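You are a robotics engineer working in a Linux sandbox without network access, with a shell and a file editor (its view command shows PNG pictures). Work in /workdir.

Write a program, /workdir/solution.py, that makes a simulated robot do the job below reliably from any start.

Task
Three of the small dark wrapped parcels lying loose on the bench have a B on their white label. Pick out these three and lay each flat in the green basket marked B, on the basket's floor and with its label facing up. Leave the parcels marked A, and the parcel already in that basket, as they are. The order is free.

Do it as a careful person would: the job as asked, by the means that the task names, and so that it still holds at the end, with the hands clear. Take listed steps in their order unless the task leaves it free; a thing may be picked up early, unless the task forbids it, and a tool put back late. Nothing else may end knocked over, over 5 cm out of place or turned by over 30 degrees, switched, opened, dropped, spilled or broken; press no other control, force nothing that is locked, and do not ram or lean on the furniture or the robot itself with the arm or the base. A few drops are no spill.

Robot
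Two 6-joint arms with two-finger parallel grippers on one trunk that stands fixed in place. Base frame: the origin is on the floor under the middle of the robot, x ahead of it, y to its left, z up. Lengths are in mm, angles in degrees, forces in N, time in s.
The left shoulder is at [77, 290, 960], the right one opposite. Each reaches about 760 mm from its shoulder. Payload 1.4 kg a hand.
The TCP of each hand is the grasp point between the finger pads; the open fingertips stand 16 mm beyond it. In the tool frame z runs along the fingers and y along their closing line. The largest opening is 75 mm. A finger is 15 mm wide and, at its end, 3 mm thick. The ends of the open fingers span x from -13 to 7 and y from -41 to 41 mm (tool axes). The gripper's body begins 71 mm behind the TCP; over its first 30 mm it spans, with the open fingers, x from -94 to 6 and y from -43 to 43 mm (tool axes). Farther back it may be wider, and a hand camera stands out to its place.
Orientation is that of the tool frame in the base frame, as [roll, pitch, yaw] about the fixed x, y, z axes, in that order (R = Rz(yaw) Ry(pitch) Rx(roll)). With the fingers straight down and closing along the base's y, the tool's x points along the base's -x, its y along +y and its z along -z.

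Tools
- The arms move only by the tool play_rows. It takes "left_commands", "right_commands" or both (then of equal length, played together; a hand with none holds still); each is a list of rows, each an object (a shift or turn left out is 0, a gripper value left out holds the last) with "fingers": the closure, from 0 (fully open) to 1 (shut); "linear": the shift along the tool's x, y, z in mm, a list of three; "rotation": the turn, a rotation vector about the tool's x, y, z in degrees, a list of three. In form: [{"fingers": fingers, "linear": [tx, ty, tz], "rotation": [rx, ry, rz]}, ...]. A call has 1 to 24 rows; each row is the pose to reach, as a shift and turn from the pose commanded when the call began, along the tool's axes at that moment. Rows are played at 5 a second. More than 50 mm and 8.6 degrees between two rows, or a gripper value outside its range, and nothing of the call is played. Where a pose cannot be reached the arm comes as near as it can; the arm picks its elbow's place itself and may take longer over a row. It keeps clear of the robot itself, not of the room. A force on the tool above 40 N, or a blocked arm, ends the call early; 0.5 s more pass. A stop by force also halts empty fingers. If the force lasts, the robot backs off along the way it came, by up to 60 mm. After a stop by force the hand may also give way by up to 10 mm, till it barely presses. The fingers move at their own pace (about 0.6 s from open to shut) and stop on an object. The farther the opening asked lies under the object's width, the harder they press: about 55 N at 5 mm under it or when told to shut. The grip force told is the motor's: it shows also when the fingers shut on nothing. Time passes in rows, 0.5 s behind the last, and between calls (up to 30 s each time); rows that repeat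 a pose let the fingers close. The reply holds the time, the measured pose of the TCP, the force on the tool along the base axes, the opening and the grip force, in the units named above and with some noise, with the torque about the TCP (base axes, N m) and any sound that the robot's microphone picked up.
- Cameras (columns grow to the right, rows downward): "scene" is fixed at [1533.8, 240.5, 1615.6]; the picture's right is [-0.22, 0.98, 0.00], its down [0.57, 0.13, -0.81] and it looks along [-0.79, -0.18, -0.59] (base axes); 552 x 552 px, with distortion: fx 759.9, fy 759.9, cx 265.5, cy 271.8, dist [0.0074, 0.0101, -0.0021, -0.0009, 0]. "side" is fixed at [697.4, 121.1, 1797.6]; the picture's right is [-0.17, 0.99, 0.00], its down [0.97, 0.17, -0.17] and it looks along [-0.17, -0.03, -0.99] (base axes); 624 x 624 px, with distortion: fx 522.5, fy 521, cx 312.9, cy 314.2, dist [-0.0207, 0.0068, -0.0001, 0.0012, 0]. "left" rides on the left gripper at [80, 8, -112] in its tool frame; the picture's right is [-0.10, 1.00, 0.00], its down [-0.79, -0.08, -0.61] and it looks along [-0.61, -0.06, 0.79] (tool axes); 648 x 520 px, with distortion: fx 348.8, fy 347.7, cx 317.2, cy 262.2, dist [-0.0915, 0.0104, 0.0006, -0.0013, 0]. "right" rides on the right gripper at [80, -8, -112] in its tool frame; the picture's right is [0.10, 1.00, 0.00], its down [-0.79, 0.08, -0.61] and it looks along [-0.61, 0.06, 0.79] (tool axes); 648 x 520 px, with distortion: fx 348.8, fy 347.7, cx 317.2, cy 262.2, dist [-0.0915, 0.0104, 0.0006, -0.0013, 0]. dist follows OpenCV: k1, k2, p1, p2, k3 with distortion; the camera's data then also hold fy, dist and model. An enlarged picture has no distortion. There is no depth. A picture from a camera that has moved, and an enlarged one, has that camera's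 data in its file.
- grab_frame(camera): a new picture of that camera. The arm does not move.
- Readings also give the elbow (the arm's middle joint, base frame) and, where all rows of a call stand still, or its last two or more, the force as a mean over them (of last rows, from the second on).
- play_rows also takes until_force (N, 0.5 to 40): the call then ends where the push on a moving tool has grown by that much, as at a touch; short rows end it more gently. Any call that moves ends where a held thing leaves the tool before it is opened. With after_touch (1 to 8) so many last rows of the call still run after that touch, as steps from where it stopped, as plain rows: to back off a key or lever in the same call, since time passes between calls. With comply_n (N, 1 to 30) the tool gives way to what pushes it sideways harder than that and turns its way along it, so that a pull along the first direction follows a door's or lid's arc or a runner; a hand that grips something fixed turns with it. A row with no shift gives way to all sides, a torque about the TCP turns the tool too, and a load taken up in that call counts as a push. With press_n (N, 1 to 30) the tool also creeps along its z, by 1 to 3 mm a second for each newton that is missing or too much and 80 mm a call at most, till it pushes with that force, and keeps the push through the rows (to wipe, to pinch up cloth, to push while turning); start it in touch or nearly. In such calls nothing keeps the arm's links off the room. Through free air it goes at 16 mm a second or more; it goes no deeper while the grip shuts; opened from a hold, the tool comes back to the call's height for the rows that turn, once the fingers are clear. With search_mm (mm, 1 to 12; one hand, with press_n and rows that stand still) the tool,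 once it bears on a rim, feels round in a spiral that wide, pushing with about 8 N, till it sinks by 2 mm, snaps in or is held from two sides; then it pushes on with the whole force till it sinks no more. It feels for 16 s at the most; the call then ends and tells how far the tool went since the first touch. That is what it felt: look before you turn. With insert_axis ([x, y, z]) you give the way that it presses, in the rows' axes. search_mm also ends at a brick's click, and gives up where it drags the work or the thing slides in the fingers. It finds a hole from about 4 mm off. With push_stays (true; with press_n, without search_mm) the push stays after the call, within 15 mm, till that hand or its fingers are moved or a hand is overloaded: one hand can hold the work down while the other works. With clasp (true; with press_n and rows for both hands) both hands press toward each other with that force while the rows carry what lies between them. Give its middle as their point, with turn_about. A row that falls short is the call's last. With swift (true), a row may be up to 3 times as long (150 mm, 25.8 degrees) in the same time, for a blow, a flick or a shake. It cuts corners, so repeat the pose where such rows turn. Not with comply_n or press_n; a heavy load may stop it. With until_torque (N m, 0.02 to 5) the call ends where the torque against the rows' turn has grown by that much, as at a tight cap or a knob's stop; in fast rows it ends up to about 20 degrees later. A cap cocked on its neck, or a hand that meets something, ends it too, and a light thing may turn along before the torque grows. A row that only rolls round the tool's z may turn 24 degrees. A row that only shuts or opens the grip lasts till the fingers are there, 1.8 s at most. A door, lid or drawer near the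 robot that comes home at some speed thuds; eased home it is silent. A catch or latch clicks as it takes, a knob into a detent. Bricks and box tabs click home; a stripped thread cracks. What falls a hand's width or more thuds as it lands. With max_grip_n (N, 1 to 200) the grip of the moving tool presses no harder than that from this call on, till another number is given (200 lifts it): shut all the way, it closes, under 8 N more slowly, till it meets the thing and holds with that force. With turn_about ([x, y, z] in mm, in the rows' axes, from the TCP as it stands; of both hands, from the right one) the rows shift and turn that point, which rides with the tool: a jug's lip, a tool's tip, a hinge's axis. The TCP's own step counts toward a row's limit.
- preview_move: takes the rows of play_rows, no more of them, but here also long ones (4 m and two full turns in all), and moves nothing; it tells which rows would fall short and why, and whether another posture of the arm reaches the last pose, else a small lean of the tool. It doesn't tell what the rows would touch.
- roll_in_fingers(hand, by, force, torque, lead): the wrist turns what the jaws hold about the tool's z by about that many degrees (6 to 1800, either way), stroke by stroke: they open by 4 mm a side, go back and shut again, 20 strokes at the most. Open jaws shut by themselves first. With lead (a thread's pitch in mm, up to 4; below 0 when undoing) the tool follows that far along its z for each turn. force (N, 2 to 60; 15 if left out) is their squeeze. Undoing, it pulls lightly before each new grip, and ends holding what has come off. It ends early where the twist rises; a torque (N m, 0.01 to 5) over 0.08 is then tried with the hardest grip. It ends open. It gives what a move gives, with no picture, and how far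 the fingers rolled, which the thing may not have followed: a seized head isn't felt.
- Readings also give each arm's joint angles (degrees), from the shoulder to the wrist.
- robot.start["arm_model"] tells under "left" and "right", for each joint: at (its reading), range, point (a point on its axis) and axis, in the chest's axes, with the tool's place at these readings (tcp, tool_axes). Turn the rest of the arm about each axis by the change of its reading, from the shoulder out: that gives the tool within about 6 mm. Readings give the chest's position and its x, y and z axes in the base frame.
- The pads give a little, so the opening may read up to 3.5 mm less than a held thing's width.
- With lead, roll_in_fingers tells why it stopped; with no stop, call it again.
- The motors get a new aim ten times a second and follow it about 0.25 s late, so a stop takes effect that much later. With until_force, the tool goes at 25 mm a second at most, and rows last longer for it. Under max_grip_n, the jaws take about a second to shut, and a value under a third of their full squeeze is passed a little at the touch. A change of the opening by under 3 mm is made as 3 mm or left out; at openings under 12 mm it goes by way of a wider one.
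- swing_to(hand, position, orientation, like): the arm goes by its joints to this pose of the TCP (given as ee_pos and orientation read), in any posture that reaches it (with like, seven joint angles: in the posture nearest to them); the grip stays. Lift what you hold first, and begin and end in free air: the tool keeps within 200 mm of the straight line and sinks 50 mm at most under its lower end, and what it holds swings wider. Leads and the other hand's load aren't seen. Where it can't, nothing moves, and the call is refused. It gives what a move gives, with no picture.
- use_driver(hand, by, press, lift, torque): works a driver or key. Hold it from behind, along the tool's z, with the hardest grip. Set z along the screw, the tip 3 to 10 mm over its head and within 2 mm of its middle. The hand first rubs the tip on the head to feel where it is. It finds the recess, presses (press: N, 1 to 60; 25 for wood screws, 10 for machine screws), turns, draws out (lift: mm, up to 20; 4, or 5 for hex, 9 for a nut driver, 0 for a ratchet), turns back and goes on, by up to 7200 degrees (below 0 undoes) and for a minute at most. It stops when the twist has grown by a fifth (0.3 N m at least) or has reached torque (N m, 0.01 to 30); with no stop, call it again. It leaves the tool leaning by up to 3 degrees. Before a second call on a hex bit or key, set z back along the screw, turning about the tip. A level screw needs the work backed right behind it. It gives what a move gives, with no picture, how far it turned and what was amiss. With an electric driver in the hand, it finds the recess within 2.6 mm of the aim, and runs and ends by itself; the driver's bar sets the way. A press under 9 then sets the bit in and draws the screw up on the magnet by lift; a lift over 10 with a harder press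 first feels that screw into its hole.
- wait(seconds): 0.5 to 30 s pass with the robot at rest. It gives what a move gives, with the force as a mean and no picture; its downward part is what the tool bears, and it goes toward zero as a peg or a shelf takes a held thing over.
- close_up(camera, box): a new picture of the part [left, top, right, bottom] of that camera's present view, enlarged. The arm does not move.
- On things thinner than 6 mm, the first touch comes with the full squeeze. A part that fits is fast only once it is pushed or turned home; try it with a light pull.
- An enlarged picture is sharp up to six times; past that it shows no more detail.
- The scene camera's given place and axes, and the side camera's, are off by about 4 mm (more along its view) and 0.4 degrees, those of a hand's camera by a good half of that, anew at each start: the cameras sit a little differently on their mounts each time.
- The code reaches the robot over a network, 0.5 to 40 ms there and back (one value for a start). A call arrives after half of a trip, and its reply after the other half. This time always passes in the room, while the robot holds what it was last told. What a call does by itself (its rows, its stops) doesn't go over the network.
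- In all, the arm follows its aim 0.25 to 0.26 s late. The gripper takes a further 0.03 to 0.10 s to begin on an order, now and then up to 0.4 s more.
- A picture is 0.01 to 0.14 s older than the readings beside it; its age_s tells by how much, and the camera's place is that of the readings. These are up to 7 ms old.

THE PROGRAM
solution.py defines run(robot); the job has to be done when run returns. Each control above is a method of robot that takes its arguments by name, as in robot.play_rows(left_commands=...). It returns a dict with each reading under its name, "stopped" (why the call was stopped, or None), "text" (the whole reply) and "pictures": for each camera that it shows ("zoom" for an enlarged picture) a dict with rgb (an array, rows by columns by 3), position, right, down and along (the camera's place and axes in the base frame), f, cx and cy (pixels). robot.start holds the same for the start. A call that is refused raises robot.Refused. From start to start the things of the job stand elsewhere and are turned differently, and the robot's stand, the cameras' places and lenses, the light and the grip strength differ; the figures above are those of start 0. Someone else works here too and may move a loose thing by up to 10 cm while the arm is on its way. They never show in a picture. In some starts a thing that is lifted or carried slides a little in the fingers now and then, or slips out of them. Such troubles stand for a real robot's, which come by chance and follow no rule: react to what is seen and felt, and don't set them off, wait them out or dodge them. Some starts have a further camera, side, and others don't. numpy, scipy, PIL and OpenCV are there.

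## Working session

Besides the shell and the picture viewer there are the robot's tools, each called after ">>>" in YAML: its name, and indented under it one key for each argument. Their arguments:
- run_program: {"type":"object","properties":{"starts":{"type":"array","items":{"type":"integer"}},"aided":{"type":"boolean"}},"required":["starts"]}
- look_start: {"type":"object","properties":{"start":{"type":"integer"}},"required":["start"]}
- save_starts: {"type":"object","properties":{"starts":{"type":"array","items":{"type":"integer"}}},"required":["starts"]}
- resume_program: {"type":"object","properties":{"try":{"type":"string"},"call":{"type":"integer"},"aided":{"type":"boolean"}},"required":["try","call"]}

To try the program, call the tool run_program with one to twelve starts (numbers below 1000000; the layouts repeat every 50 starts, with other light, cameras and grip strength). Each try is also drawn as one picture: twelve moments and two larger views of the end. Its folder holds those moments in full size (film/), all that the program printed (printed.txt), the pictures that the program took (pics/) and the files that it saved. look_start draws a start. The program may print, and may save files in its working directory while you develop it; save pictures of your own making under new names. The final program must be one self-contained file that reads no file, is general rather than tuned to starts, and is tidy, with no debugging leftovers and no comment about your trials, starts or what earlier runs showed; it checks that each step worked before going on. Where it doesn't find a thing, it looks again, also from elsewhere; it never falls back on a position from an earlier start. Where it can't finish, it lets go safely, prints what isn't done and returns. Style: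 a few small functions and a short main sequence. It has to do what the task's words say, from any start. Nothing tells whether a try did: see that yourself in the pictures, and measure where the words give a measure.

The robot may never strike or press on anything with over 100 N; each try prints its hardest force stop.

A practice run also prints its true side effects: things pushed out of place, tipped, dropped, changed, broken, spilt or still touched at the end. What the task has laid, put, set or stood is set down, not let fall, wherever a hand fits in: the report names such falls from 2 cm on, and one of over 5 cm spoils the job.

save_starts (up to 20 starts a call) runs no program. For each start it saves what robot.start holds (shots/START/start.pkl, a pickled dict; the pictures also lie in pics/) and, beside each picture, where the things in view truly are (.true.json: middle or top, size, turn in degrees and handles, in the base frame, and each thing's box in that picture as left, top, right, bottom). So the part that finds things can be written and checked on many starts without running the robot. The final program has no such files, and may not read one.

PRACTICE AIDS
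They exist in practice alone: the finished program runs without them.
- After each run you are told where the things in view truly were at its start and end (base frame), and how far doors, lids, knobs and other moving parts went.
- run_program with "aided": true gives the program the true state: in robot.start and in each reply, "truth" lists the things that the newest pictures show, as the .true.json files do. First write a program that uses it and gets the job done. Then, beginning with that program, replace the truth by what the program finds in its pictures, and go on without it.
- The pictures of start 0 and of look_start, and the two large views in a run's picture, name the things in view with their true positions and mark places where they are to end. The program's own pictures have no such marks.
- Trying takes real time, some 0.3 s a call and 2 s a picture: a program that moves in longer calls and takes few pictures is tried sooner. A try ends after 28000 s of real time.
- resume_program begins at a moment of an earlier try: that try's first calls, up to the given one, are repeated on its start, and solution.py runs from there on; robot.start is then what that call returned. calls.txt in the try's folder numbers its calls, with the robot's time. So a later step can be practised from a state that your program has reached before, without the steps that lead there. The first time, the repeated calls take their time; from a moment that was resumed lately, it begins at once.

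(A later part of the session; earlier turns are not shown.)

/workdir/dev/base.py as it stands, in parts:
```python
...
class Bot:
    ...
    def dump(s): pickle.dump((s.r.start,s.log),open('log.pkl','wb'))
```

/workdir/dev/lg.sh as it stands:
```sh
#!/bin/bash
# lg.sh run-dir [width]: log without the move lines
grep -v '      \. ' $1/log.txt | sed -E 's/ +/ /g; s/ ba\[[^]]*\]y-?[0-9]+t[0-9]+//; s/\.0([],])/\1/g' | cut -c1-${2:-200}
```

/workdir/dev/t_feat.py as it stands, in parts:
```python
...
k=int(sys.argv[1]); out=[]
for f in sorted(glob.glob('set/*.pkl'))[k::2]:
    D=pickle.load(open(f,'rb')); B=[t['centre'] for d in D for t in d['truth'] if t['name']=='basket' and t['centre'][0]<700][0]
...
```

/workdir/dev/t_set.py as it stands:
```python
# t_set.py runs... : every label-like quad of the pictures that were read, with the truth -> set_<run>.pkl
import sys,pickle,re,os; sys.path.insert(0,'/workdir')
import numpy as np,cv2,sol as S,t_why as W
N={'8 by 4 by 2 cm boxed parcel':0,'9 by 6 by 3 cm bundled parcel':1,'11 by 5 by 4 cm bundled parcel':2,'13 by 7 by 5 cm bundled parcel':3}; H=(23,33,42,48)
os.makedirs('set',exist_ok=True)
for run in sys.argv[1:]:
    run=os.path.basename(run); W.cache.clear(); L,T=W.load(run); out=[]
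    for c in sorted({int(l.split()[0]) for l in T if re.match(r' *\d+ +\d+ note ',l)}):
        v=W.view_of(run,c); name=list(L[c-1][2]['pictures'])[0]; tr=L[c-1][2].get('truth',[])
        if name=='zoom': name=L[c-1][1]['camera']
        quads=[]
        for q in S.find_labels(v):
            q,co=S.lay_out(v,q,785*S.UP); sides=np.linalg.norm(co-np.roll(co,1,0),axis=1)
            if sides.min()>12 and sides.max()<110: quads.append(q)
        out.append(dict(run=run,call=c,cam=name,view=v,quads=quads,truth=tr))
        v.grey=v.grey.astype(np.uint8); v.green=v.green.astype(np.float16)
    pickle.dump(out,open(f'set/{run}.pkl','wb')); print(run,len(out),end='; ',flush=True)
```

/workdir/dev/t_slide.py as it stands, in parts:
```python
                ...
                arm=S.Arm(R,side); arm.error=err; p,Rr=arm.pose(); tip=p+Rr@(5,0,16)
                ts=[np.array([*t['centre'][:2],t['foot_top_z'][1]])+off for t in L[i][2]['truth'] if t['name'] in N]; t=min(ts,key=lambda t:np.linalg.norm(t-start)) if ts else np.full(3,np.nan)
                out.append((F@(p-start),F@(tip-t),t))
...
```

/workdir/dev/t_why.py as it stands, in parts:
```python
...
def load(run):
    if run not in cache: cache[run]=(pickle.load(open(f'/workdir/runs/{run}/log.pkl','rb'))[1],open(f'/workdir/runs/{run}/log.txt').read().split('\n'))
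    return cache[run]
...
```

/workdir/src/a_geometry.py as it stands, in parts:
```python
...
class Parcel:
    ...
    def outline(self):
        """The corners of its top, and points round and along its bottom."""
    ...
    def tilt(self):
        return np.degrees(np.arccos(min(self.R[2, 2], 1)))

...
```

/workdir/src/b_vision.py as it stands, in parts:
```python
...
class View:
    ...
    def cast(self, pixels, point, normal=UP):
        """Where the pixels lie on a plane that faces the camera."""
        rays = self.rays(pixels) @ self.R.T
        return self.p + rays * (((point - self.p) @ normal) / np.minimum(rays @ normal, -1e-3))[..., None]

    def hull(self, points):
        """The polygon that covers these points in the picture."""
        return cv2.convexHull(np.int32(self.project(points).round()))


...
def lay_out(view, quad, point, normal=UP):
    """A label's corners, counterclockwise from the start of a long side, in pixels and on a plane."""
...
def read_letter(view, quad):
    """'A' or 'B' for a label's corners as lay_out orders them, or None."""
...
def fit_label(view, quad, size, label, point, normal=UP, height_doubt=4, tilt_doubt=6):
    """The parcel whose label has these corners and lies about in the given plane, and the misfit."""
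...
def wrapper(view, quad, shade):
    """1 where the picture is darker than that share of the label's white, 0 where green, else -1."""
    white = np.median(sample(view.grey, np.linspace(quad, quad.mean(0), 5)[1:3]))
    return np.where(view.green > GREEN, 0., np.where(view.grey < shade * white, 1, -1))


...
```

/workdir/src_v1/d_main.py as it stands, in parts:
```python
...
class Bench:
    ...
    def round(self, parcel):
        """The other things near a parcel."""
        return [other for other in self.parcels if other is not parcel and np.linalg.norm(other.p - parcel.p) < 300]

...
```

>>> run_program:
  starts: [100,101,102,103,104,105,106,107,108,109,110,111]
  aided: true

```text
start 100: the program ran to its end; ended at 180 s after 113 calls; force stops 0; side effects: none; picture: runs/019_start100/film.png
truly, at the start (base frame, mm): 8 by 4 by 2 cm boxed parcel middle [511.0, 343.0, 762.0], turned 163.0 degrees; basket middle [640.0, -20.0, 800.0], turned -90.0 degrees; 9 by 6 by 3 cm bundled parcel middle [696.0, 297.0, 767.0], turned -115.0 degrees; 11 by 5 by 4 cm bundled parcel middle [480.0, -337.0, 771.0], turned 144.0 degrees
truly, at the end (base frame, mm): 8 by 4 by 2 cm boxed parcel middle [556.0, -90.0, 765.0], turned -179.0 degrees; basket middle [640.0, -20.0, 800.0], turned -90.0 degrees; 9 by 6 by 3 cm bundled parcel middle [562.0, 16.0, 770.0], turned -179.0 degrees; 11 by 5 by 4 cm bundled parcel middle [636.0, -60.0, 775.0], turned -98.0 degrees; unsealed soft mailer middle [570.0, 568.0, 765.0], turned -90.0 degrees
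truly, parts that move: parcel counter add key slides from 0 (shut) to 2 (open) mm: -0 at the start, -0 to -0 on the way, -0 at the end; parcel counter clear key slides from 0 (shut) to 2 (open) mm: -0 at the start, -0 to -0 on the way, -0 at the end; label printer print key slides from 0 (shut) to 2 (open) mm: -0 at the start, -0 to -0 on the way, -0 at the end; label printer power key slides from 0 (shut) to 2 (open) mm: -0 at the start, -0 to -0 on the way, -0 at the end; label printer lid turns from 0 (shut) to 105 (open) degrees: -0 at the start, -0 to -0 on the way, -0 at the end; top pedestal drawer slides from 0 (shut) to 455 (open) mm: 0 at the start, 0 to 0 on the way, 0 at the end; parcel scale tare button slides from 0 (shut) to 2 (open) mm: -0 at the start, -0 to -0 on the way, -0 at the end
All parcels marked B lie flat and label up in the basket.

start 101: the program ran to its end; ended at 175 s after 121 calls; force stops 0; side effects: none; picture: runs/019_start101/film.png
truly, at the start (base frame, mm): 8 by 4 by 2 cm boxed parcel middle [407.0, 265.0, 762.0], turned -14.0 degrees; basket middle [590.0, -20.0, 800.0], turned -90.0 degrees; 9 by 6 by 3 cm bundled parcel middle [539.0, 249.0, 767.0], turned -24.0 degrees; 11 by 5 by 4 cm bundled parcel middle [561.0, -227.0, 771.0], turned 53.0 degrees; unsealed soft mailer middle [520.0, 568.0, 765.0], turned -90.0 degrees; 13 by 7 by 5 cm bundled parcel middle [675.0, 16.0, 778.0], turned -90.0 degrees
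truly, at the end (base frame, mm): 8 by 4 by 2 cm boxed parcel middle [526.0, 30.0, 765.0], turned -83.0 degrees; basket middle [590.0, -20.0, 800.0], turned -90.0 degrees; 9 by 6 by 3 cm bundled parcel middle [510.0, -60.0, 770.0], turned -3.0 degrees; 11 by 5 by 4 cm bundled parcel middle [600.0, -68.0, 775.0], turned 90.0 degrees; unsealed soft mailer middle [520.0, 568.0, 765.0], turned -90.0 degrees
truly, parts that move: parcel counter add key slides from 0 (shut) to 2 (open) mm: -0 at the start, -0 to -0 on the way, -0 at the end; parcel counter clear key slides from 0 (shut) to 2 (open) mm: -0 at the start, -0 to -0 on the way, -0 at the end; label printer print key slides from 0 (shut) to 2 (open) mm: -0 at the start, -0 to -0 on the way, -0 at the end; label printer power key slides from 0 (shut) to 2 (open) mm: -0 at the start, -0 to -0 on the way, -0 at the end
Trying again: the parcel slipped out.
All parcels marked B lie flat and label up in the basket.

start 102: the program ran to its end; ended at 149 s after 95 calls; force stops 0; side effects: none; picture: runs/019_start102/film.png
truly, at the start (base frame, mm): 8 by 4 by 2 cm boxed parcel middle [444.0, 211.0, 762.0], turned -153.0 degrees; basket middle [540.0, -20.0, 800.0], turned -90.0 degrees; 9 by 6 by 3 cm bundled parcel middle [505.0, 330.0, 767.0], turned 114.0 degrees; 11 by 5 by 4 cm bundled parcel middle [452.0, -324.0, 771.0], turned 155.0 degrees; unsealed soft mailer middle [470.0, 568.0, 765.0], turned -90.0 degrees
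truly, at the end (base frame, mm): 8 by 4 by 2 cm boxed parcel middle [462.0, -79.0, 765.0], turned 93.0 degrees; basket middle [540.0, -20.0, 800.0], turned -90.0 degrees; 9 by 6 by 3 cm bundled parcel middle [463.0, 18.0, 770.0], turned 169.0 degrees; 11 by 5 by 4 cm bundled parcel middle [544.0, -17.0, 775.0], turned -96.0 degrees; unsealed soft mailer middle [470.0, 568.0, 765.0], turned -90.0 degrees; 13 by 6 by 4 cm bundled parcel middle [626.0, -441.0, 772.0], turned -62.0 degrees
truly, parts that move: parcel counter add key slides from 0 (shut) to 2 (open) mm: -0 at the start, -0 to -0 on the way, -0 at the end; parcel counter clear key slides from 0 (shut) to 2 (open) mm: -0 at the start, -0 to -0 on the way, -0 at the end; label printer print key slides from 0 (shut) to 2 (open) mm: -0 at the start, -0 to -0 on the way, -0 at the end; label printer power key slides from 0 (shut) to 2 (open) mm: -0 at the start, -0 to -0 on the way, -0 at the end; label printer lid turns from 0 (shut) to 105 (open) degrees: -0 at the start, -0 to -0 on the way, -0 at the end
All parcels marked B lie flat and label up in the basket.

start 103: the program ran to its end; ended at 254 s after 158 calls; force stops 0; side effects: none; picture: runs/019_start103/film.png
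truly, at the start (base frame, mm): 8 by 4 by 2 cm boxed parcel middle [498.0, 396.0, 762.0], turned 91.0 degrees; basket middle [640.0, 30.0, 800.0], turned -90.0 degrees; 9 by 6 by 3 cm bundled parcel middle [695.0, 233.0, 767.0], turned 84.0 degrees; 11 by 5 by 4 cm bundled parcel middle [537.0, -229.0, 771.0], turned -115.0 degrees; unsealed soft mailer middle [570.0, 618.0, 765.0], turned -90.0 degrees
truly, at the end (base frame, mm): 8 by 4 by 2 cm boxed parcel middle [631.0, 71.0, 765.0], turned -98.0 degrees; basket middle [640.0, 30.0, 800.0], turned -90.0 degrees; 9 by 6 by 3 cm bundled parcel middle [565.0, 73.0, 770.0], turned 175.0 degrees; 11 by 5 by 4 cm bundled parcel middle [555.0, -4.0, 775.0], turned -180.0 degrees; unsealed soft mailer middle [570.0, 618.0, 765.0], turned -90.0 degrees
truly, parts that move: parcel counter add key slides from 0 (shut) to 2 (open) mm: -0 at the start, -0 to -0 on the way, -0 at the end; parcel counter clear key slides from 0 (shut) to 2 (open) mm: -0 at the start, -0 to -0 on the way, -0 at the end; label printer print key slides from 0 (shut) to 2 (open) mm: -0 at the start, -0 to -0 on the way, -0 at the end; label printer power key slides from 0 (shut) to 2 (open) mm: -0 at the start, -0 to -0 on the way, -0 at the end; top pedestal drawer slides from 0 (shut) to 455 (open) mm: 0 at the start, 0 to 0 on the way, 0 at the end; parcel scale tare button slides from 0 (shut) to 2 (open) mm: -0 at the start, -0 to -0 on the way, -0 at the end
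Trying again: the parcel is not under the hand.
Trying again: a parcel is not where it was.
Trying again: the parcel slipped out.
All parcels marked B lie flat and label up in the basket.

start 104: the program ran to its end; ended at 155 s after 108 calls; force stops 0; side effects: none; picture: runs/019_start104/film.png
truly, at the start (base frame, mm): 8 by 4 by 2 cm boxed parcel middle [454.0, 366.0, 762.0], turned 95.0 degrees; basket middle [640.0, 30.0, 800.0], turned -90.0 degrees; 9 by 6 by 3 cm bundled parcel middle [596.0, 258.0, 767.0], turned -154.0 degrees; 11 by 5 by 4 cm bundled parcel middle [487.0, -190.0, 771.0], turned 76.0 degrees
truly, at the end (base frame, mm): 8 by 4 by 2 cm boxed parcel middle [548.0, -7.0, 765.0], turned -7.0 degrees; basket middle [640.0, 30.0, 800.0], turned -90.0 degrees; 9 by 6 by 3 cm bundled parcel middle [552.0, 78.0, 770.0], turned -180.0 degrees; 11 by 5 by 4 cm bundled parcel middle [622.0, 8.0, 775.0], turned 85.0 degrees; unsealed soft mailer middle [570.0, 618.0, 765.0], turned -90.0 degrees
truly, parts that move: parcel counter add key slides from 0 (shut) to 2 (open) mm: -0 at the start, -0 to -0 on the way, -0 at the end; parcel counter clear key slides from 0 (shut) to 2 (open) mm: -0 at the start, -0 to -0 on the way, -0 at the end; label printer print key slides from 0 (shut) to 2 (open) mm: -0 at the start, -0 to -0 on the way, -0 at the end; label printer power key slides from 0 (shut) to 2 (open) mm: -0 at the start, -0 to -0 on the way, -0 at the end
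All parcels marked B lie flat and label up in the basket.

start 105: the program ran to its end; ended at 156 s after 100 calls; force stops 0; side effects: none; picture: runs/019_start105/film.png
truly, at the start (base frame, mm): 8 by 4 by 2 cm boxed parcel middle [368.0, 265.0, 762.0], turned 82.0 degrees; basket middle [540.0, -70.0, 800.0], turned -90.0 degrees; 9 by 6 by 3 cm bundled parcel middle [652.0, 173.0, 767.0], turned -15.0 degrees; 11 by 5 by 4 cm bundled parcel middle [490.0, -362.0, 771.0], turned 45.0 degrees; 13 by 7 by 5 cm bundled parcel middle [625.0, -34.0, 778.0], turned -90.0 degrees
truly, at the end (base frame, mm): 8 by 4 by 2 cm boxed parcel middle [458.0, -36.0, 765.0], turned -3.0 degrees; basket middle [540.0, -70.0, 800.0], turned -90.0 degrees; 9 by 6 by 3 cm bundled parcel middle [470.0, -125.0, 770.0], turned -7.0 degrees; 11 by 5 by 4 cm bundled parcel middle [545.0, -94.0, 775.0], turned 87.0 degrees; unsealed soft mailer middle [470.0, 518.0, 765.0], turned -90.0 degrees; 13 by 6 by 4 cm bundled parcel middle [626.0, -491.0, 772.0], turned -62.0 degrees
truly, parts that move: parcel counter add key slides from 0 (shut) to 2 (open) mm: -0 at the start, -0 to -0 on the way, -0 at the end; parcel counter clear key slides from 0 (shut) to 2 (open) mm: -0 at the start, -0 to -0 on the way, -0 at the end; parcel scale tare button slides from 0 (shut) to 2 (open) mm: -0 at the start, -0 to -0 on the way, -0 at the end; label printer lid turns from 0 (shut) to 105 (open) degrees: -0 at the start, -0 to -0 on the way, -0 at the end; label printer print key slides from 0 (shut) to 2 (open) mm: -0 at the start, -0 to -0 on the way, -0 at the end
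All parcels marked B lie flat and label up in the basket.

start 106: the program ran to its end; ended at 167 s after 113 calls; force stops 0; side effects: none; picture: runs/019_start106/film.png
truly, at the start (base frame, mm): 8 by 4 by 2 cm boxed parcel middle [378.0, 280.0, 762.0], turned 73.0 degrees; basket middle [540.0, 30.0, 800.0], turned -90.0 degrees; 9 by 6 by 3 cm bundled parcel middle [575.0, 377.0, 767.0], turned -150.0 degrees; 11 by 5 by 4 cm bundled parcel middle [445.0, -267.0, 771.0], turned 25.0 degrees; 13 by 7 by 5 cm bundled parcel middle [625.0, 66.0, 778.0], turned -90.0 degrees
truly, at the end (base frame, mm): 8 by 4 by 2 cm boxed parcel middle [449.0, 76.0, 765.0], turned -93.0 degrees; basket middle [540.0, 30.0, 800.0], turned -90.0 degrees; 9 by 6 by 3 cm bundled parcel middle [527.0, 73.0, 770.0], turned 93.0 degrees; 11 by 5 by 4 cm bundled parcel middle [479.0, -11.0, 775.0], turned 7.0 degrees; unsealed soft mailer middle [470.0, 618.0, 765.0], turned -90.0 degrees; 13 by 6 by 4 cm bundled parcel middle [626.0, -391.0, 772.0], turned -62.0 degrees
truly, parts that move: parcel counter add key slides from 0 (shut) to 2 (open) mm: -0 at the start, -0 to -0 on the way, -0 at the end; parcel counter clear key slides from 0 (shut) to 2 (open) mm: -0 at the start, -0 to -0 on the way, -0 at the end; label printer print key slides from 0 (shut) to 2 (open) mm: -0 at the start, -0 to -0 on the way, -0 at the end; label printer power key slides from 0 (shut) to 2 (open) mm: -0 at the start, -0 to -0 on the way, -0 at the end; label printer lid turns from 0 (shut) to 105 (open) degrees: -0 at the start, -0 to -0 on the way, -0 at the end; parcel scale tare button slides from 0 (shut) to 2 (open) mm: -0 at the start, -0 to -0 on the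 way, -0 at the end
Trying again: the parcel is not under the hand.
Trying again: a parcel is not where it was.
All parcels marked B lie flat and label up in the basket.

start 107: the program ran to its end; ended at 191 s after 113 calls; force stops 0; side effects: none; picture: runs/019_start107/film.png
truly, at the start (base frame, mm): 8 by 4 by 2 cm boxed parcel middle [509.0, 103.0, 762.0], turned -5.0 degrees; basket middle [640.0, -70.0, 800.0], turned -90.0 degrees; 9 by 6 by 3 cm bundled parcel middle [610.0, 132.0, 767.0], turned 58.0 degrees; 11 by 5 by 4 cm bundled parcel middle [461.0, -353.0, 771.0], turned -57.0 degrees; unsealed soft mailer middle [570.0, 518.0, 765.0], turned -90.0 degrees
truly, at the end (base frame, mm): 8 by 4 by 2 cm boxed parcel middle [562.0, -119.0, 765.0], turned 0.0 degrees; basket middle [640.0, -70.0, 800.0], turned -90.0 degrees; 9 by 6 by 3 cm bundled parcel middle [568.0, -36.0, 770.0], turned -10.0 degrees; 11 by 5 by 4 cm bundled parcel middle [649.0, -101.0, 775.0], turned 92.0 degrees; unsealed soft mailer middle [570.0, 518.0, 765.0], turned -90.0 degrees
truly, parts that move: parcel counter add key slides from 0 (shut) to 2 (open) mm: -0 at the start, -0 to -0 on the way, -0 at the end; parcel counter clear key slides from 0 (shut) to 2 (open) mm: -0 at the start, -0 to -0 on the way, -0 at the end; label printer print key slides from 0 (shut) to 2 (open) mm: -0 at the start, -0 to -0 on the way, -0 at the end
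All parcels marked B lie flat and label up in the basket.

start 108: the program ran to its end; ended at 197 s after 137 calls; force stops 0; side effects: none; picture: runs/019_start108/film.png
truly, at the start (base frame, mm): 8 by 4 by 2 cm boxed parcel middle [445.0, 236.0, 762.0], turned -3.0 degrees; basket middle [640.0, -70.0, 800.0], turned -90.0 degrees; 9 by 6 by 3 cm bundled parcel middle [585.0, 173.0, 767.0], turned -177.0 degrees; 11 by 5 by 4 cm bundled parcel middle [555.0, -409.0, 771.0], turned 121.0 degrees; unsealed soft mailer middle [570.0, 518.0, 765.0], turned -90.0 degrees
truly, at the end (base frame, mm): 8 by 4 by 2 cm boxed parcel middle [544.0, -36.0, 765.0], turned 1.0 degrees; basket middle [640.0, -70.0, 800.0], turned -90.0 degrees; 9 by 6 by 3 cm bundled parcel middle [622.0, -39.0, 770.0], turned 93.0 degrees; 11 by 5 by 4 cm bundled parcel middle [568.0, -122.0, 775.0], turned 171.0 degrees; unsealed soft mailer middle [570.0, 518.0, 765.0], turned -90.0 degrees
truly, parts that move: parcel counter add key slides from 0 (shut) to 2 (open) mm: -0 at the start, -0 to -0 on the way, -0 at the end; parcel counter clear key slides from 0 (shut) to 2 (open) mm: -0 at the start, -0 to -0 on the way, -0 at the end; label printer print key slides from 0 (shut) to 2 (open) mm: -0 at the start, -0 to -0 on the way, -0 at the end; top pedestal drawer slides from 0 (shut) to 455 (open) mm: 0 at the start, 0 to 0 on the way, 0 at the end; label printer power key slides from 0 (shut) to 2 (open) mm: -0 at the start, -0 to -0 on the way, -0 at the end
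Trying again: the parcel is not under the hand.
Trying again: the fingers did not shut to the width of the parcel.
Trying again: a parcel is not where it was.
All parcels marked B lie flat and label up in the basket.

start 109: the program ran to its end; ended at 202 s after 121 calls; force stops 0; side effects: none; picture: runs/019_start109/film.png
truly, at the start (base frame, mm): 8 by 4 by 2 cm boxed parcel middle [535.0, 309.0, 762.0], turned 107.0 degrees; basket middle [640.0, -20.0, 800.0], turned -90.0 degrees; 9 by 6 by 3 cm bundled parcel middle [695.0, 207.0, 767.0], turned -85.0 degrees; 11 by 5 by 4 cm bundled parcel middle [570.0, -357.0, 771.0], turned 87.0 degrees; unsealed soft mailer middle [570.0, 568.0, 765.0], turned -90.0 degrees
truly, at the end (base frame, mm): 8 by 4 by 2 cm boxed parcel middle [551.0, -63.0, 765.0], turned 177.0 degrees; basket middle [640.0, -20.0, 800.0], turned -90.0 degrees; 9 by 6 by 3 cm bundled parcel middle [564.0, 19.0, 770.0], turned -8.0 degrees; 11 by 5 by 4 cm bundled parcel middle [635.0, -63.0, 775.0], turned -93.0 degrees; unsealed soft mailer middle [570.0, 568.0, 765.0], turned -90.0 degrees
truly, parts that move: parcel counter add key slides from 0 (shut) to 2 (open) mm: -0 at the start, -0 to -0 on the way, -0 at the end; parcel counter clear key slides from 0 (shut) to 2 (open) mm: -0 at the start, -0 to -0 on the way, -0 at the end; label printer print key slides from 0 (shut) to 2 (open) mm: -0 at the start, -0 to -0 on the way, -0 at the end; label printer power key slides from 0 (shut) to 2 (open) mm: -0 at the start, -0 to -0 on the way, -0 at the end; top pedestal drawer slides from 0 (shut) to 455 (open) mm: 0 at the start, 0 to 0 on the way, 0 at the end; parcel scale tare button slides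 from 0 (shut) to 2 (open) mm: -0 at the start, -0 to -0 on the way, -0 at the end; label printer lid turns from 0 (shut) to 105 (open) degrees: -0 at the start, -0 to -0 on the way, -0 at the end
All parcels marked B lie flat and label up in the basket.

start 110: the program ran to its end; ended at 223 s after 145 calls; force stops 0; side effects: none; picture: runs/019_start110/film.png
truly, at the start (base frame, mm): 8 by 4 by 2 cm boxed parcel middle [489.0, 180.0, 762.0], turned 160.0 degrees; basket middle [640.0, -70.0, 800.0], turned -90.0 degrees; 9 by 6 by 3 cm bundled parcel middle [750.0, 173.0, 767.0], turned 127.0 degrees; 11 by 5 by 4 cm bundled parcel middle [619.0, -316.0, 771.0], turned -127.0 degrees; unsealed soft mailer middle [570.0, 518.0, 765.0], turned -90.0 degrees
truly, at the end (base frame, mm): 8 by 4 by 2 cm boxed parcel middle [636.0, -30.0, 765.0], turned 106.0 degrees; basket middle [640.0, -70.0, 800.0], turned -90.0 degrees; 9 by 6 by 3 cm bundled parcel middle [557.0, -45.0, 770.0], turned -177.0 degrees; 11 by 5 by 4 cm bundled parcel middle [576.0, -120.0, 775.0], turned -167.0 degrees; unsealed soft mailer middle [570.0, 518.0, 765.0], turned -90.0 degrees
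truly, parts that move: parcel counter add key slides from 0 (shut) to 2 (open) mm: -0 at the start, -0 to -0 on the way, -0 at the end; parcel counter clear key slides from 0 (shut) to 2 (open) mm: -0 at the start, -0 to -0 on the way, -0 at the end; label printer print key slides from 0 (shut) to 2 (open) mm: -0 at the start, -0 to -0 on the way, -0 at the end; label printer power key slides from 0 (shut) to 2 (open) mm: -0 at the start, -0 to -0 on the way, -0 at the end; parcel scale tare button slides from 0 (shut) to 2 (open) mm: -0 at the start, -0 to -0 on the way, -0 at the end; label printer lid turns from 0 (shut) to 105 (open) degrees: -0 at the start, -0 to -0 on the way, -0 at the end
Trying again: a parcel is not where it was.
All parcels marked B lie flat and label up in the basket.

start 111: the program ran to its end; ended at 180 s after 117 calls; force stops 0; side effects: none; picture: runs/019_start111/film.png
truly, at the start (base frame, mm): 8 by 4 by 2 cm boxed parcel middle [527.0, 122.0, 762.0], turned -96.0 degrees; basket middle [640.0, -70.0, 800.0], turned -90.0 degrees; 9 by 6 by 3 cm bundled parcel middle [628.0, 281.0, 767.0], turned 107.0 degrees; 11 by 5 by 4 cm bundled parcel middle [521.0, -291.0, 771.0], turned 90.0 degrees
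truly, at the end (base frame, mm): 8 by 4 by 2 cm boxed parcel middle [561.0, -38.0, 765.0], turned 3.0 degrees; basket middle [641.0, -69.0, 800.0], turned -90.0 degrees; 9 by 6 by 3 cm bundled parcel middle [559.0, -113.0, 770.0], turned 179.0 degrees; 11 by 5 by 4 cm bundled parcel middle [640.0, -83.0, 775.0], turned 97.0 degrees; unsealed soft mailer middle [570.0, 518.0, 765.0], turned -90.0 degrees
truly, parts that move: parcel counter add key slides from 0 (shut) to 2 (open) mm: -0 at the start, -0 to -0 on the way, -0 at the end; parcel counter clear key slides from 0 (shut) to 2 (open) mm: -0 at the start, -0 to -0 on the way, -0 at the end; label printer print key slides from 0 (shut) to 2 (open) mm: -0 at the start, -0 to -0 on the way, -0 at the end; label printer power key slides from 0 (shut) to 2 (open) mm: -0 at the start, -0 to -0 on the way, -0 at the end; label printer lid turns from 0 (shut) to 105 (open) degrees: -0 at the start, -0 to -0 on the way, -0 at the end
Trying again: the parcel is not under the hand.
Trying again: a parcel is not where it was.
All parcels marked B lie flat and label up in the basket.
```

```bash
cd /workdir && rm -rf src_v3 && cp -r src src_v3; f(){ dev/lg.sh runs/$1 220 | grep -v -E ' look | note $|plan_lift|handle_next \[|!! handle_next' | sed -E 's/ others \[.*\| /| /; s/ others .*//; s/<resident[^>]*>//' | cut -c1-170; }; f 019_start108 | awk '$1>40 && $1<112' ; grep -E '\. [lr] 3 1\.0 ' runs/019_start108/log.txt | sed -E 's/ +/ /g' | cut -c1-100; grep -c -E 'UNSEEN' runs/019_*/log.txt | tr '\n' ' '; python - <<'E'
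import pickle,glob,numpy as np
for run in sorted(glob.glob('/workdir/runs/019_*')):
    S,L=pickle.load(open(run+'/log.pkl','rb')); last=None
    for i,(n,k,r) in enumerate(L):
        b=[t for t in r.get('truth',[]) if t['name']=='basket' and t['centre'][0]<700]
        if b:
            if last and b[0]['centre']!=last: print(run[-8:],i+1,last,b[0]['centre'])
            last=b[0]['centre']
E
```

```text
 43 58 locate <loose 109 [424.5 244.1 782.5] y-4 t10> 
 47 66 !! pick the fingers did not shut to the width of the parcel 8 [446, 243, 762]y-4t0 9 [585, 173, 767]y-177t0 11[568, -342, 771]y120t0
 47 66 survey B[631.4 -69.4]  <loose 109 [ 548.4 -410.4 791.3] y121 t0 m1.1> <loose 78 [419. 244.5 788.3] y-5 t10 m2.7> <loose 86 [569.5 176.3 783.4] y3 t0 m1.1>
 52 74 note <loose 109 [ 558.7 -343.3 792.7] y120 t0 m0.7> 
 54 76 note <loose 109 [ 558.2 -344.7 793.8] y121 t0 m1.2> 
 56 78 survey B[631.4 -69.4]  <loose 78 [419. 244.5 788.3] y-5 t10 m2.7> <loose 86 [569.5 176.3 783.4] y3 t0 m1.1> <loose 109 [ 558.2 -344.7 793.8] y121 t0 m1.2>
 58 79 note <loose 109 [ 559. -343.4 791.8] y120 t0 m1.0> 
 58 79 plan_layout cost 9.6 grasp 0.4 [ 555.3 -337. 778.1] [-59.9 20. 0. ] open 75.0 slot [-66.5 -57. -7.8 20.4 -4.4] [4s]
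 62 88 locate <loose 109 [ 559.5 -345.8 792.8] y121 t0> 
 68 97 pick 8 [446, 243, 762]y-4t0 9 [585, 173, 767]y-177t0 11[568, -342, 904]y122t10 11[788, -425, 779]y-143t18 11[832, -464, 763]y-133t0 8 [892, -284, 761]y-56t0 [26s]
 70 99 locate <loose 109 [ 567.8 -113.7 945.7] y-9 t13> 
 70 99 check_hold was [-12.5 -0. -15.9] -160 now [-18.1 0. -15.3] -161 
 77 108 place [ 552.5 -121.7 775.5] <released 109 [ 565. -126.5 796. ] y-8 t0> 8 [446, 243, 762]y-4t0 9 [585, 173, 767]y-177t0 11[568, -122, 775]y171t0 8 [892, -284, 761]
 82 116 note <settled 109 [ 559.9 -121.1 793.5] y171 t0 m1.2> 
 82 116 survey B[631.4 -69.4]  <loose 78 [419. 244.5 788.3] y-5 t10 m2.7> <loose 86 [569.5 176.3 783.4] y3 t0 m1.1> <settled 109 [ 559.9 -121.1 793.5] y171 t0 m1.2>
 84 120 note <loose 86 [573. 176. 783.8] y3 t0 m1.0> 
 84 120 plan_layout cost 11.0 grasp 0.7 [565.5 175.5 775.7] [ 3.4 25. 0. ] open 75.0 slot [-18.1 34.4 -83.1 44.9 17.8] 
 90 128 locate <loose 86 [570.4 176.8 784.7] y3 t0> 
 97 138 pick 8 [446, 243, 762]y-4t0 9 [583, 172, 897]y-177t4 11[568, -122, 775]y171t0 [23s]
 99 142 locate <loose 86 [572.7 -26.3 933. ] y-89 t27> 
 99 142 check_hold was [-6.6 0. -0.9] -154 now [-6.1 0. -0.9] -154 
 107 151 place [610.4 -21.3 798.3] <released 86 [613.2 -35. 787. ] y-89 t0> 8 [446, 243, 762]y-4t0 9 [622, -39, 770]y93t0 11[568, -122, 775]y171t0 8 [892, -284, 761]y-56t
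 46 64 . l 3 1.0 [432.0, 245.0, 762.7] F [-2.8, -0.1, 4.5] w 42.9 18.9 
 66 94 . r 3 1.0 [567.6, -335.8, 767.6] F [-1.0, 0.8, 0.1] w 49.9 20.0 
 95 135 . l 3 1.0 [580.4, 173.3, 772.7] F [-2.3, 0.1, 0.7] w 56.4 18.7 
 122 174 . l 3 1.0 [444.4, 250.3, 762.2] F [-1.4, 0.9, 1.9] w 42.4 19.7 
runs/019_start100/log.txt:0 runs/019_start101/log.txt:0 runs/019_start102/log.txt:0 runs/019_start103/log.txt:0 runs/019_start104/log.txt:1 runs/019_start105/log.txt:1 runs/019_start106/log.txt:0 runs/019_start107/log.txt:1 runs/019_start108/log.txt:0 runs/019_start109/log.txt:0 runs/019_start110/log.txt:0 runs/019_start111/log.txt:1 start111 85 [640.0, -70.0, 800.0] [641.0, -69.0, 800.0]
```

```bash
cd /workdir && dev/lg.sh runs/019_start108 200 | awk '$1<=43' | grep -v -E ' look | note $' | sed -E 's/ others .*//; s/<resident[^>]*>//' | cut -c1-160; cd dev; C=$(grep -E ' note .*<loose (109|78) \[ ?4[0-5]' ../runs/019_start108/log.txt | awk '{print "019_start108:"$1}' | head -4 | tr '\n' ' '); echo $C; OMP_NUM_THREADS=1 python pv.py 3 full $C 019_start108:43 016_start58:16
```

```text
 4 3 note <loose 109 [ 546.6 -408.3 788.8] y120 t0 m1.7> 
 5 3 note <loose 86 [576.3 174.3 781.3] y-177 t0 m0.7> <loose 78 [438. 240.7 772.1] y177 t0 m1.4> 
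 9 10 note <loose 109 [ 548.8 -410.2 791.9] y120 t0 m0.8> 
 14 18 note <loose 86 [574.1 175.8 784.9] y3 t0 m1.4> 
 16 20 note <loose 109 [424.9 243.4 788.2] y-4 t13 m3.5> <loose 86 [570.8 176.1 783.9] y3 t0 m1.1> 
 18 21 note <loose 86 [572.7 176. 784. ] y3 t0 m1.6> <loose 109 [430.1 243.3 787.8] y-4 t16 m4.2> 
 20 23 note <loose 109 [420.8 244.2 788.3] y-5 t11 m3.1> <loose 86 [570. 176. 783.5] y3 t0 m0.7> 
 20 23 survey B[631.4 -69.4]  <loose 109 [ 548.8 -410.2 791.9] y120 t0 m0.8> <loose 109 [420.8 244.2 788.3] y-5 t11 m3.1> <loose 86 [570. 176. 783.5] y3 t0 m0.
 23 28 note <loose 109 [ 548.4 -410.4 791.3] y121 t0 m1.1> 
 23 28 plan_layout cost 11.8 grasp 0.4 [ 544.5 -403.9 776.9] [-59.5 25. 0. ] open 75.0 slot [ -5. -39.9 68.3 29.5 -18.4] [4s]
 29 38 locate NONE 
 29 38 !! pick the parcel is not under the hand 8 [445, 236, 762]y-3t0 9 [585, 173, 767]y-177t0 11[568, -342, 771]y120t0 11[788, -425, 779]y-143t18 11[832, -464
 29 38 !! handle_next the parcel is not under the hand 8 [445, 236, 762]y-3t0 9 [585, 173, 767]y-177t0 11[568, -342, 771]y120t0 11[788, -425, 779]y-143t18 11[83
 29 38 survey B[631.4 -69.4]  <loose 109 [420.8 244.2 788.3] y-5 t11 m3.1> <loose 86 [570. 176. 783.5] y3 t0 m0.7> <loose 109 [ 548.4 -410.4 791.3] y121 t0 m1.
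 34 46 note <loose 109 [423.5 244.2 788.5] y-4 t12 m3.6> <loose 86 [570.8 176.6 783.8] y3 t0 m1.1> 
 36 48 note <loose 86 [571.8 176.7 783.9] y3 t0 m1.4> <loose 109 [424.9 244.6 793.7] y-3 t17 m4.1> 
 38 49 note <loose 109 [419. 244.5 788.3] y-5 t10 m2.7> <loose 86 [569.5 176.3 783.4] y3 t0 m1.1> 
 38 49 plan_layout cost 13.4 grasp 0.9 [408.8 245. 774.8] [-4.4 20.2 -1.1] open 75.0 slot [-70.1 45. 1.6 39.3 -7.1] [9s]
 43 58 locate <loose 109 [424.5 244.1 782.5] y-4 t10> 
019_start108:5 019_start108:16 019_start108:18 019_start108:20
```

View /workdir/dev/v1.png

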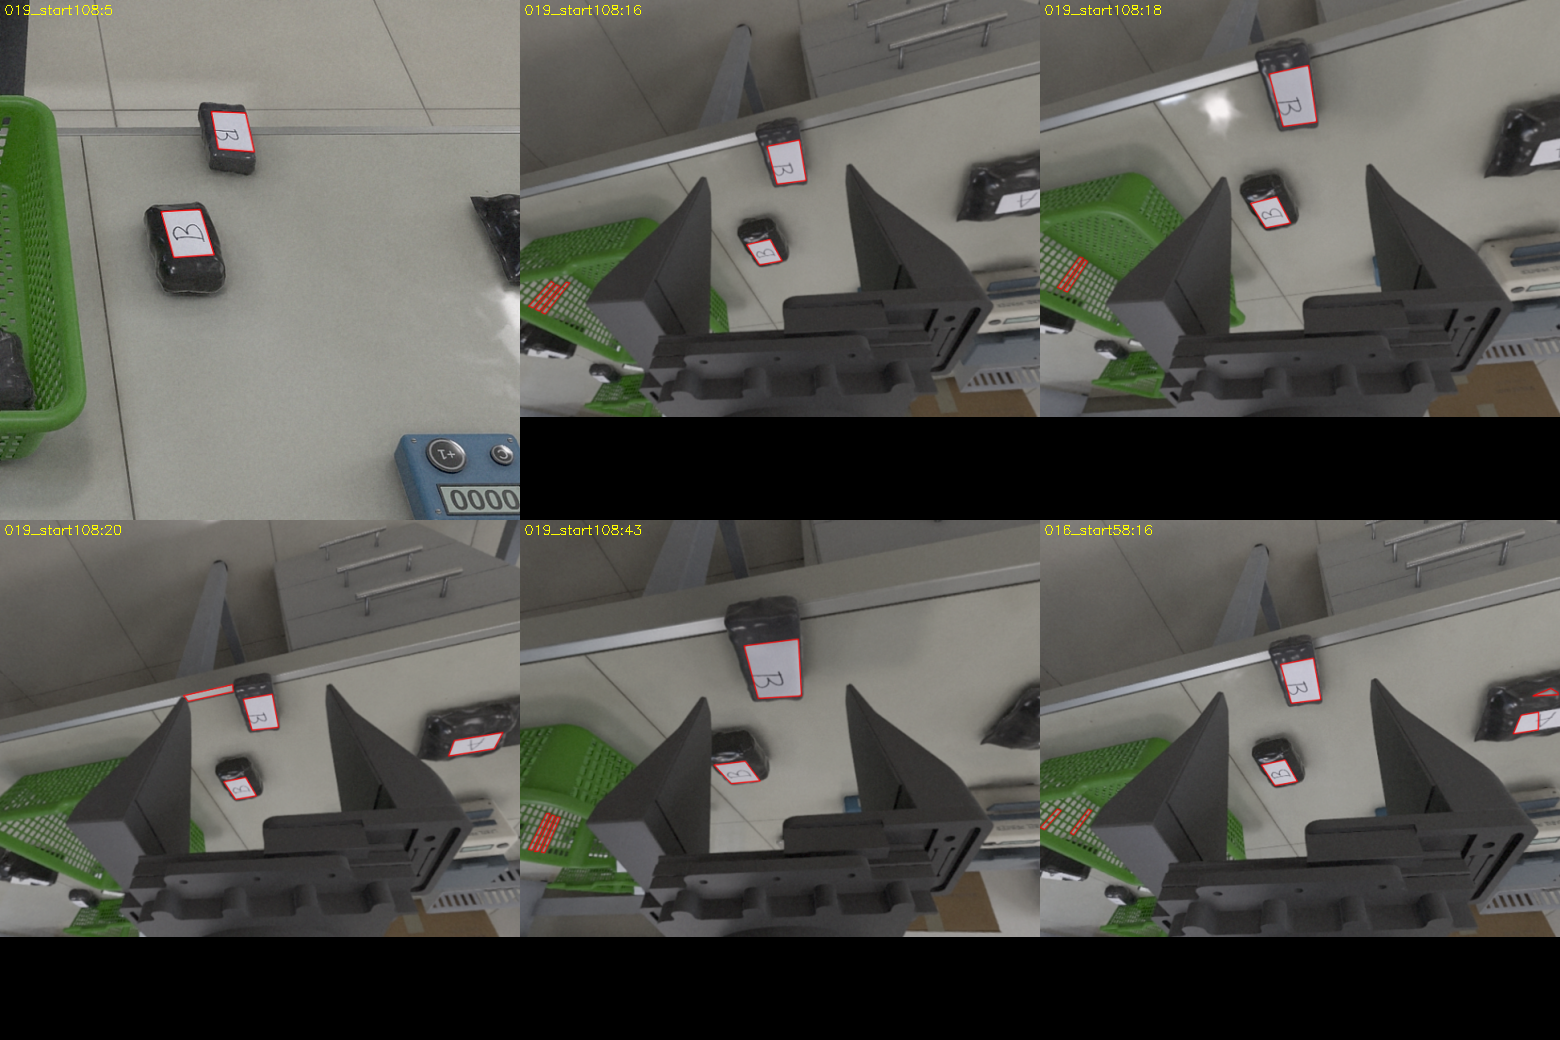

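```bash
cd /workdir/dev && export OMP_NUM_THREADS=1 && python t_set.py ../runs/019_* > /dev/null && cat > t_id.py <<'E'
import sys,pickle,glob; sys.path.insert(0,'/workdir')
import numpy as np,cv2,sol as S
from dataclasses import replace
N={'8 by 4 by 2 cm boxed parcel':0,'9 by 6 by 3 cm bundled parcel':1,'11 by 5 by 4 cm bundled parcel':2}
k=int(sys.argv[1]); out=[]
for f in sorted(glob.glob('set/*.pkl'))[k::2]:
    for d in pickle.load(open(f,'rb'))[:70]:
        v=d['view']; v.grey=v.grey.astype(np.float32); v.green=v.green.astype(np.float32)
        for q in d['quads']:
            for t in d['truth']:
                if t['name'] in N and t['tilt']<5 and t['foot_top_z'][0]<752:
                    top=np.array([*t['centre'][:2],t['foot_top_z'][1]])
                    if np.linalg.norm(v.cast(q,top).mean(0)-top)<24:
                        q,co=S.lay_out(v,q,785*S.UP)
                        if S.read_letter(v,q)!='B': continue
                        rows=[]; darks=[S.wrapper(v,q,s) for s in(.25,.3,.36,.45)]
                        for size,label in S.LOOSE_FORMATS:
                            p,m=S.fit_label(v,q,size,label,(749+size[2])*S.UP); mask=np.zeros(v.grey.shape,np.uint8)
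                            cv2.fillConvexPoly(mask,v.hull(replace(p,size=np.subtract(size,(3,3,2))).outline()),1); cv2.fillConvexPoly(mask,np.int32(q.round()),0)
                            s=((p.p-v.p)@v.R[:,2]/v.K[0,0])**2; rows.append([m,p.tilt()]+[x[mask>0].sum()*s for x in darks]+[(mask>0).sum()*s])
                        out.append((d['run'],d['call'],d['cam'],N[t['name']],cv2.contourArea(np.float32(q)),np.array(rows)))
pickle.dump(out,open(f'id_{k}.pkl','wb'))
E
(python t_id.py 0 & python t_id.py 1; wait); cat > t_id2.py <<'E'
import pickle,numpy as np
F=sum((pickle.load(open(f'/workdir/dev/id_{k}.pkl','rb')) for k in(0,1)),[]); X=np.array([e[5] for e in F]); y=np.array([e[3] for e in F]); hand=np.array([e[2] in('left','right') for e in F]); px=np.array([e[4] for e in F])
G={'close':hand&(px>1400),'far':hand&(px<=1400),'fixed':~hand}; print({k:int(g.sum()) for k,g in G.items()})
for sh,c in zip((.25,.3,.36,.45),(2,3,4,5)):
  for name,s in {'now':X[...,c]-120*X[...,0],'flat':X[...,c]-120*X[...,0]-1e5*(X[...,1]>=9),'tilt':X[...,c]-120*X[...,0]-15*X[...,1]**2,'m250+flat':X[...,c]-250*X[...,0]-1e5*(X[...,1]>=9),'flat+area':X[...,c]-120*X[...,0]-1e5*(X[...,1]>=9)-.2*X[...,6]}.items():
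    w=s.argmax(1)!=y; print(sh,name,{k:int((w&g).sum()) for k,g in G.items()},end=' | ')
  print()
E
python t_id2.py
```

```text
{'close': 374, 'far': 63, 'fixed': 238}
0.25 now {'close': 0, 'far': 5, 'fixed': 4} | 0.25 flat {'close': 0, 'far': 3, 'fixed': 10} | 0.25 tilt {'close': 1, 'far': 3, 'fixed': 10} | 0.25 m250+flat {'close': 1, 'far': 0, 'fixed': 10} | 0.25 flat+area {'close': 11, 'far': 9, 'fixed': 31} | 
0.3 now {'close': 0, 'far': 5, 'fixed': 4} | 0.3 flat {'close': 0, 'far': 3, 'fixed': 10} | 0.3 tilt {'close': 1, 'far': 2, 'fixed': 7} | 0.3 m250+flat {'close': 1, 'far': 0, 'fixed': 10} | 0.3 flat+area {'close': 0, 'far': 3, 'fixed': 20} | 
0.36 now {'close': 13, 'far': 5, 'fixed': 5} | 0.36 flat {'close': 1, 'far': 2, 'fixed': 11} | 0.36 tilt {'close': 1, 'far': 0, 'fixed': 0} | 0.36 m250+flat {'close': 3, 'far': 0, 'fixed': 11} | 0.36 flat+area {'close': 0, 'far': 3, 'fixed': 17} | 
0.45 now {'close': 61, 'far': 8, 'fixed': 27} | 0.45 flat {'close': 47, 'far': 6, 'fixed': 31} | 0.45 tilt {'close': 37, 'far': 2, 'fixed': 17} | 0.45 m250+flat {'close': 37, 'far': 1, 'fixed': 23} | 0.45 flat+area {'close': 21, 'far': 5, 'fixed': 21} | 
```

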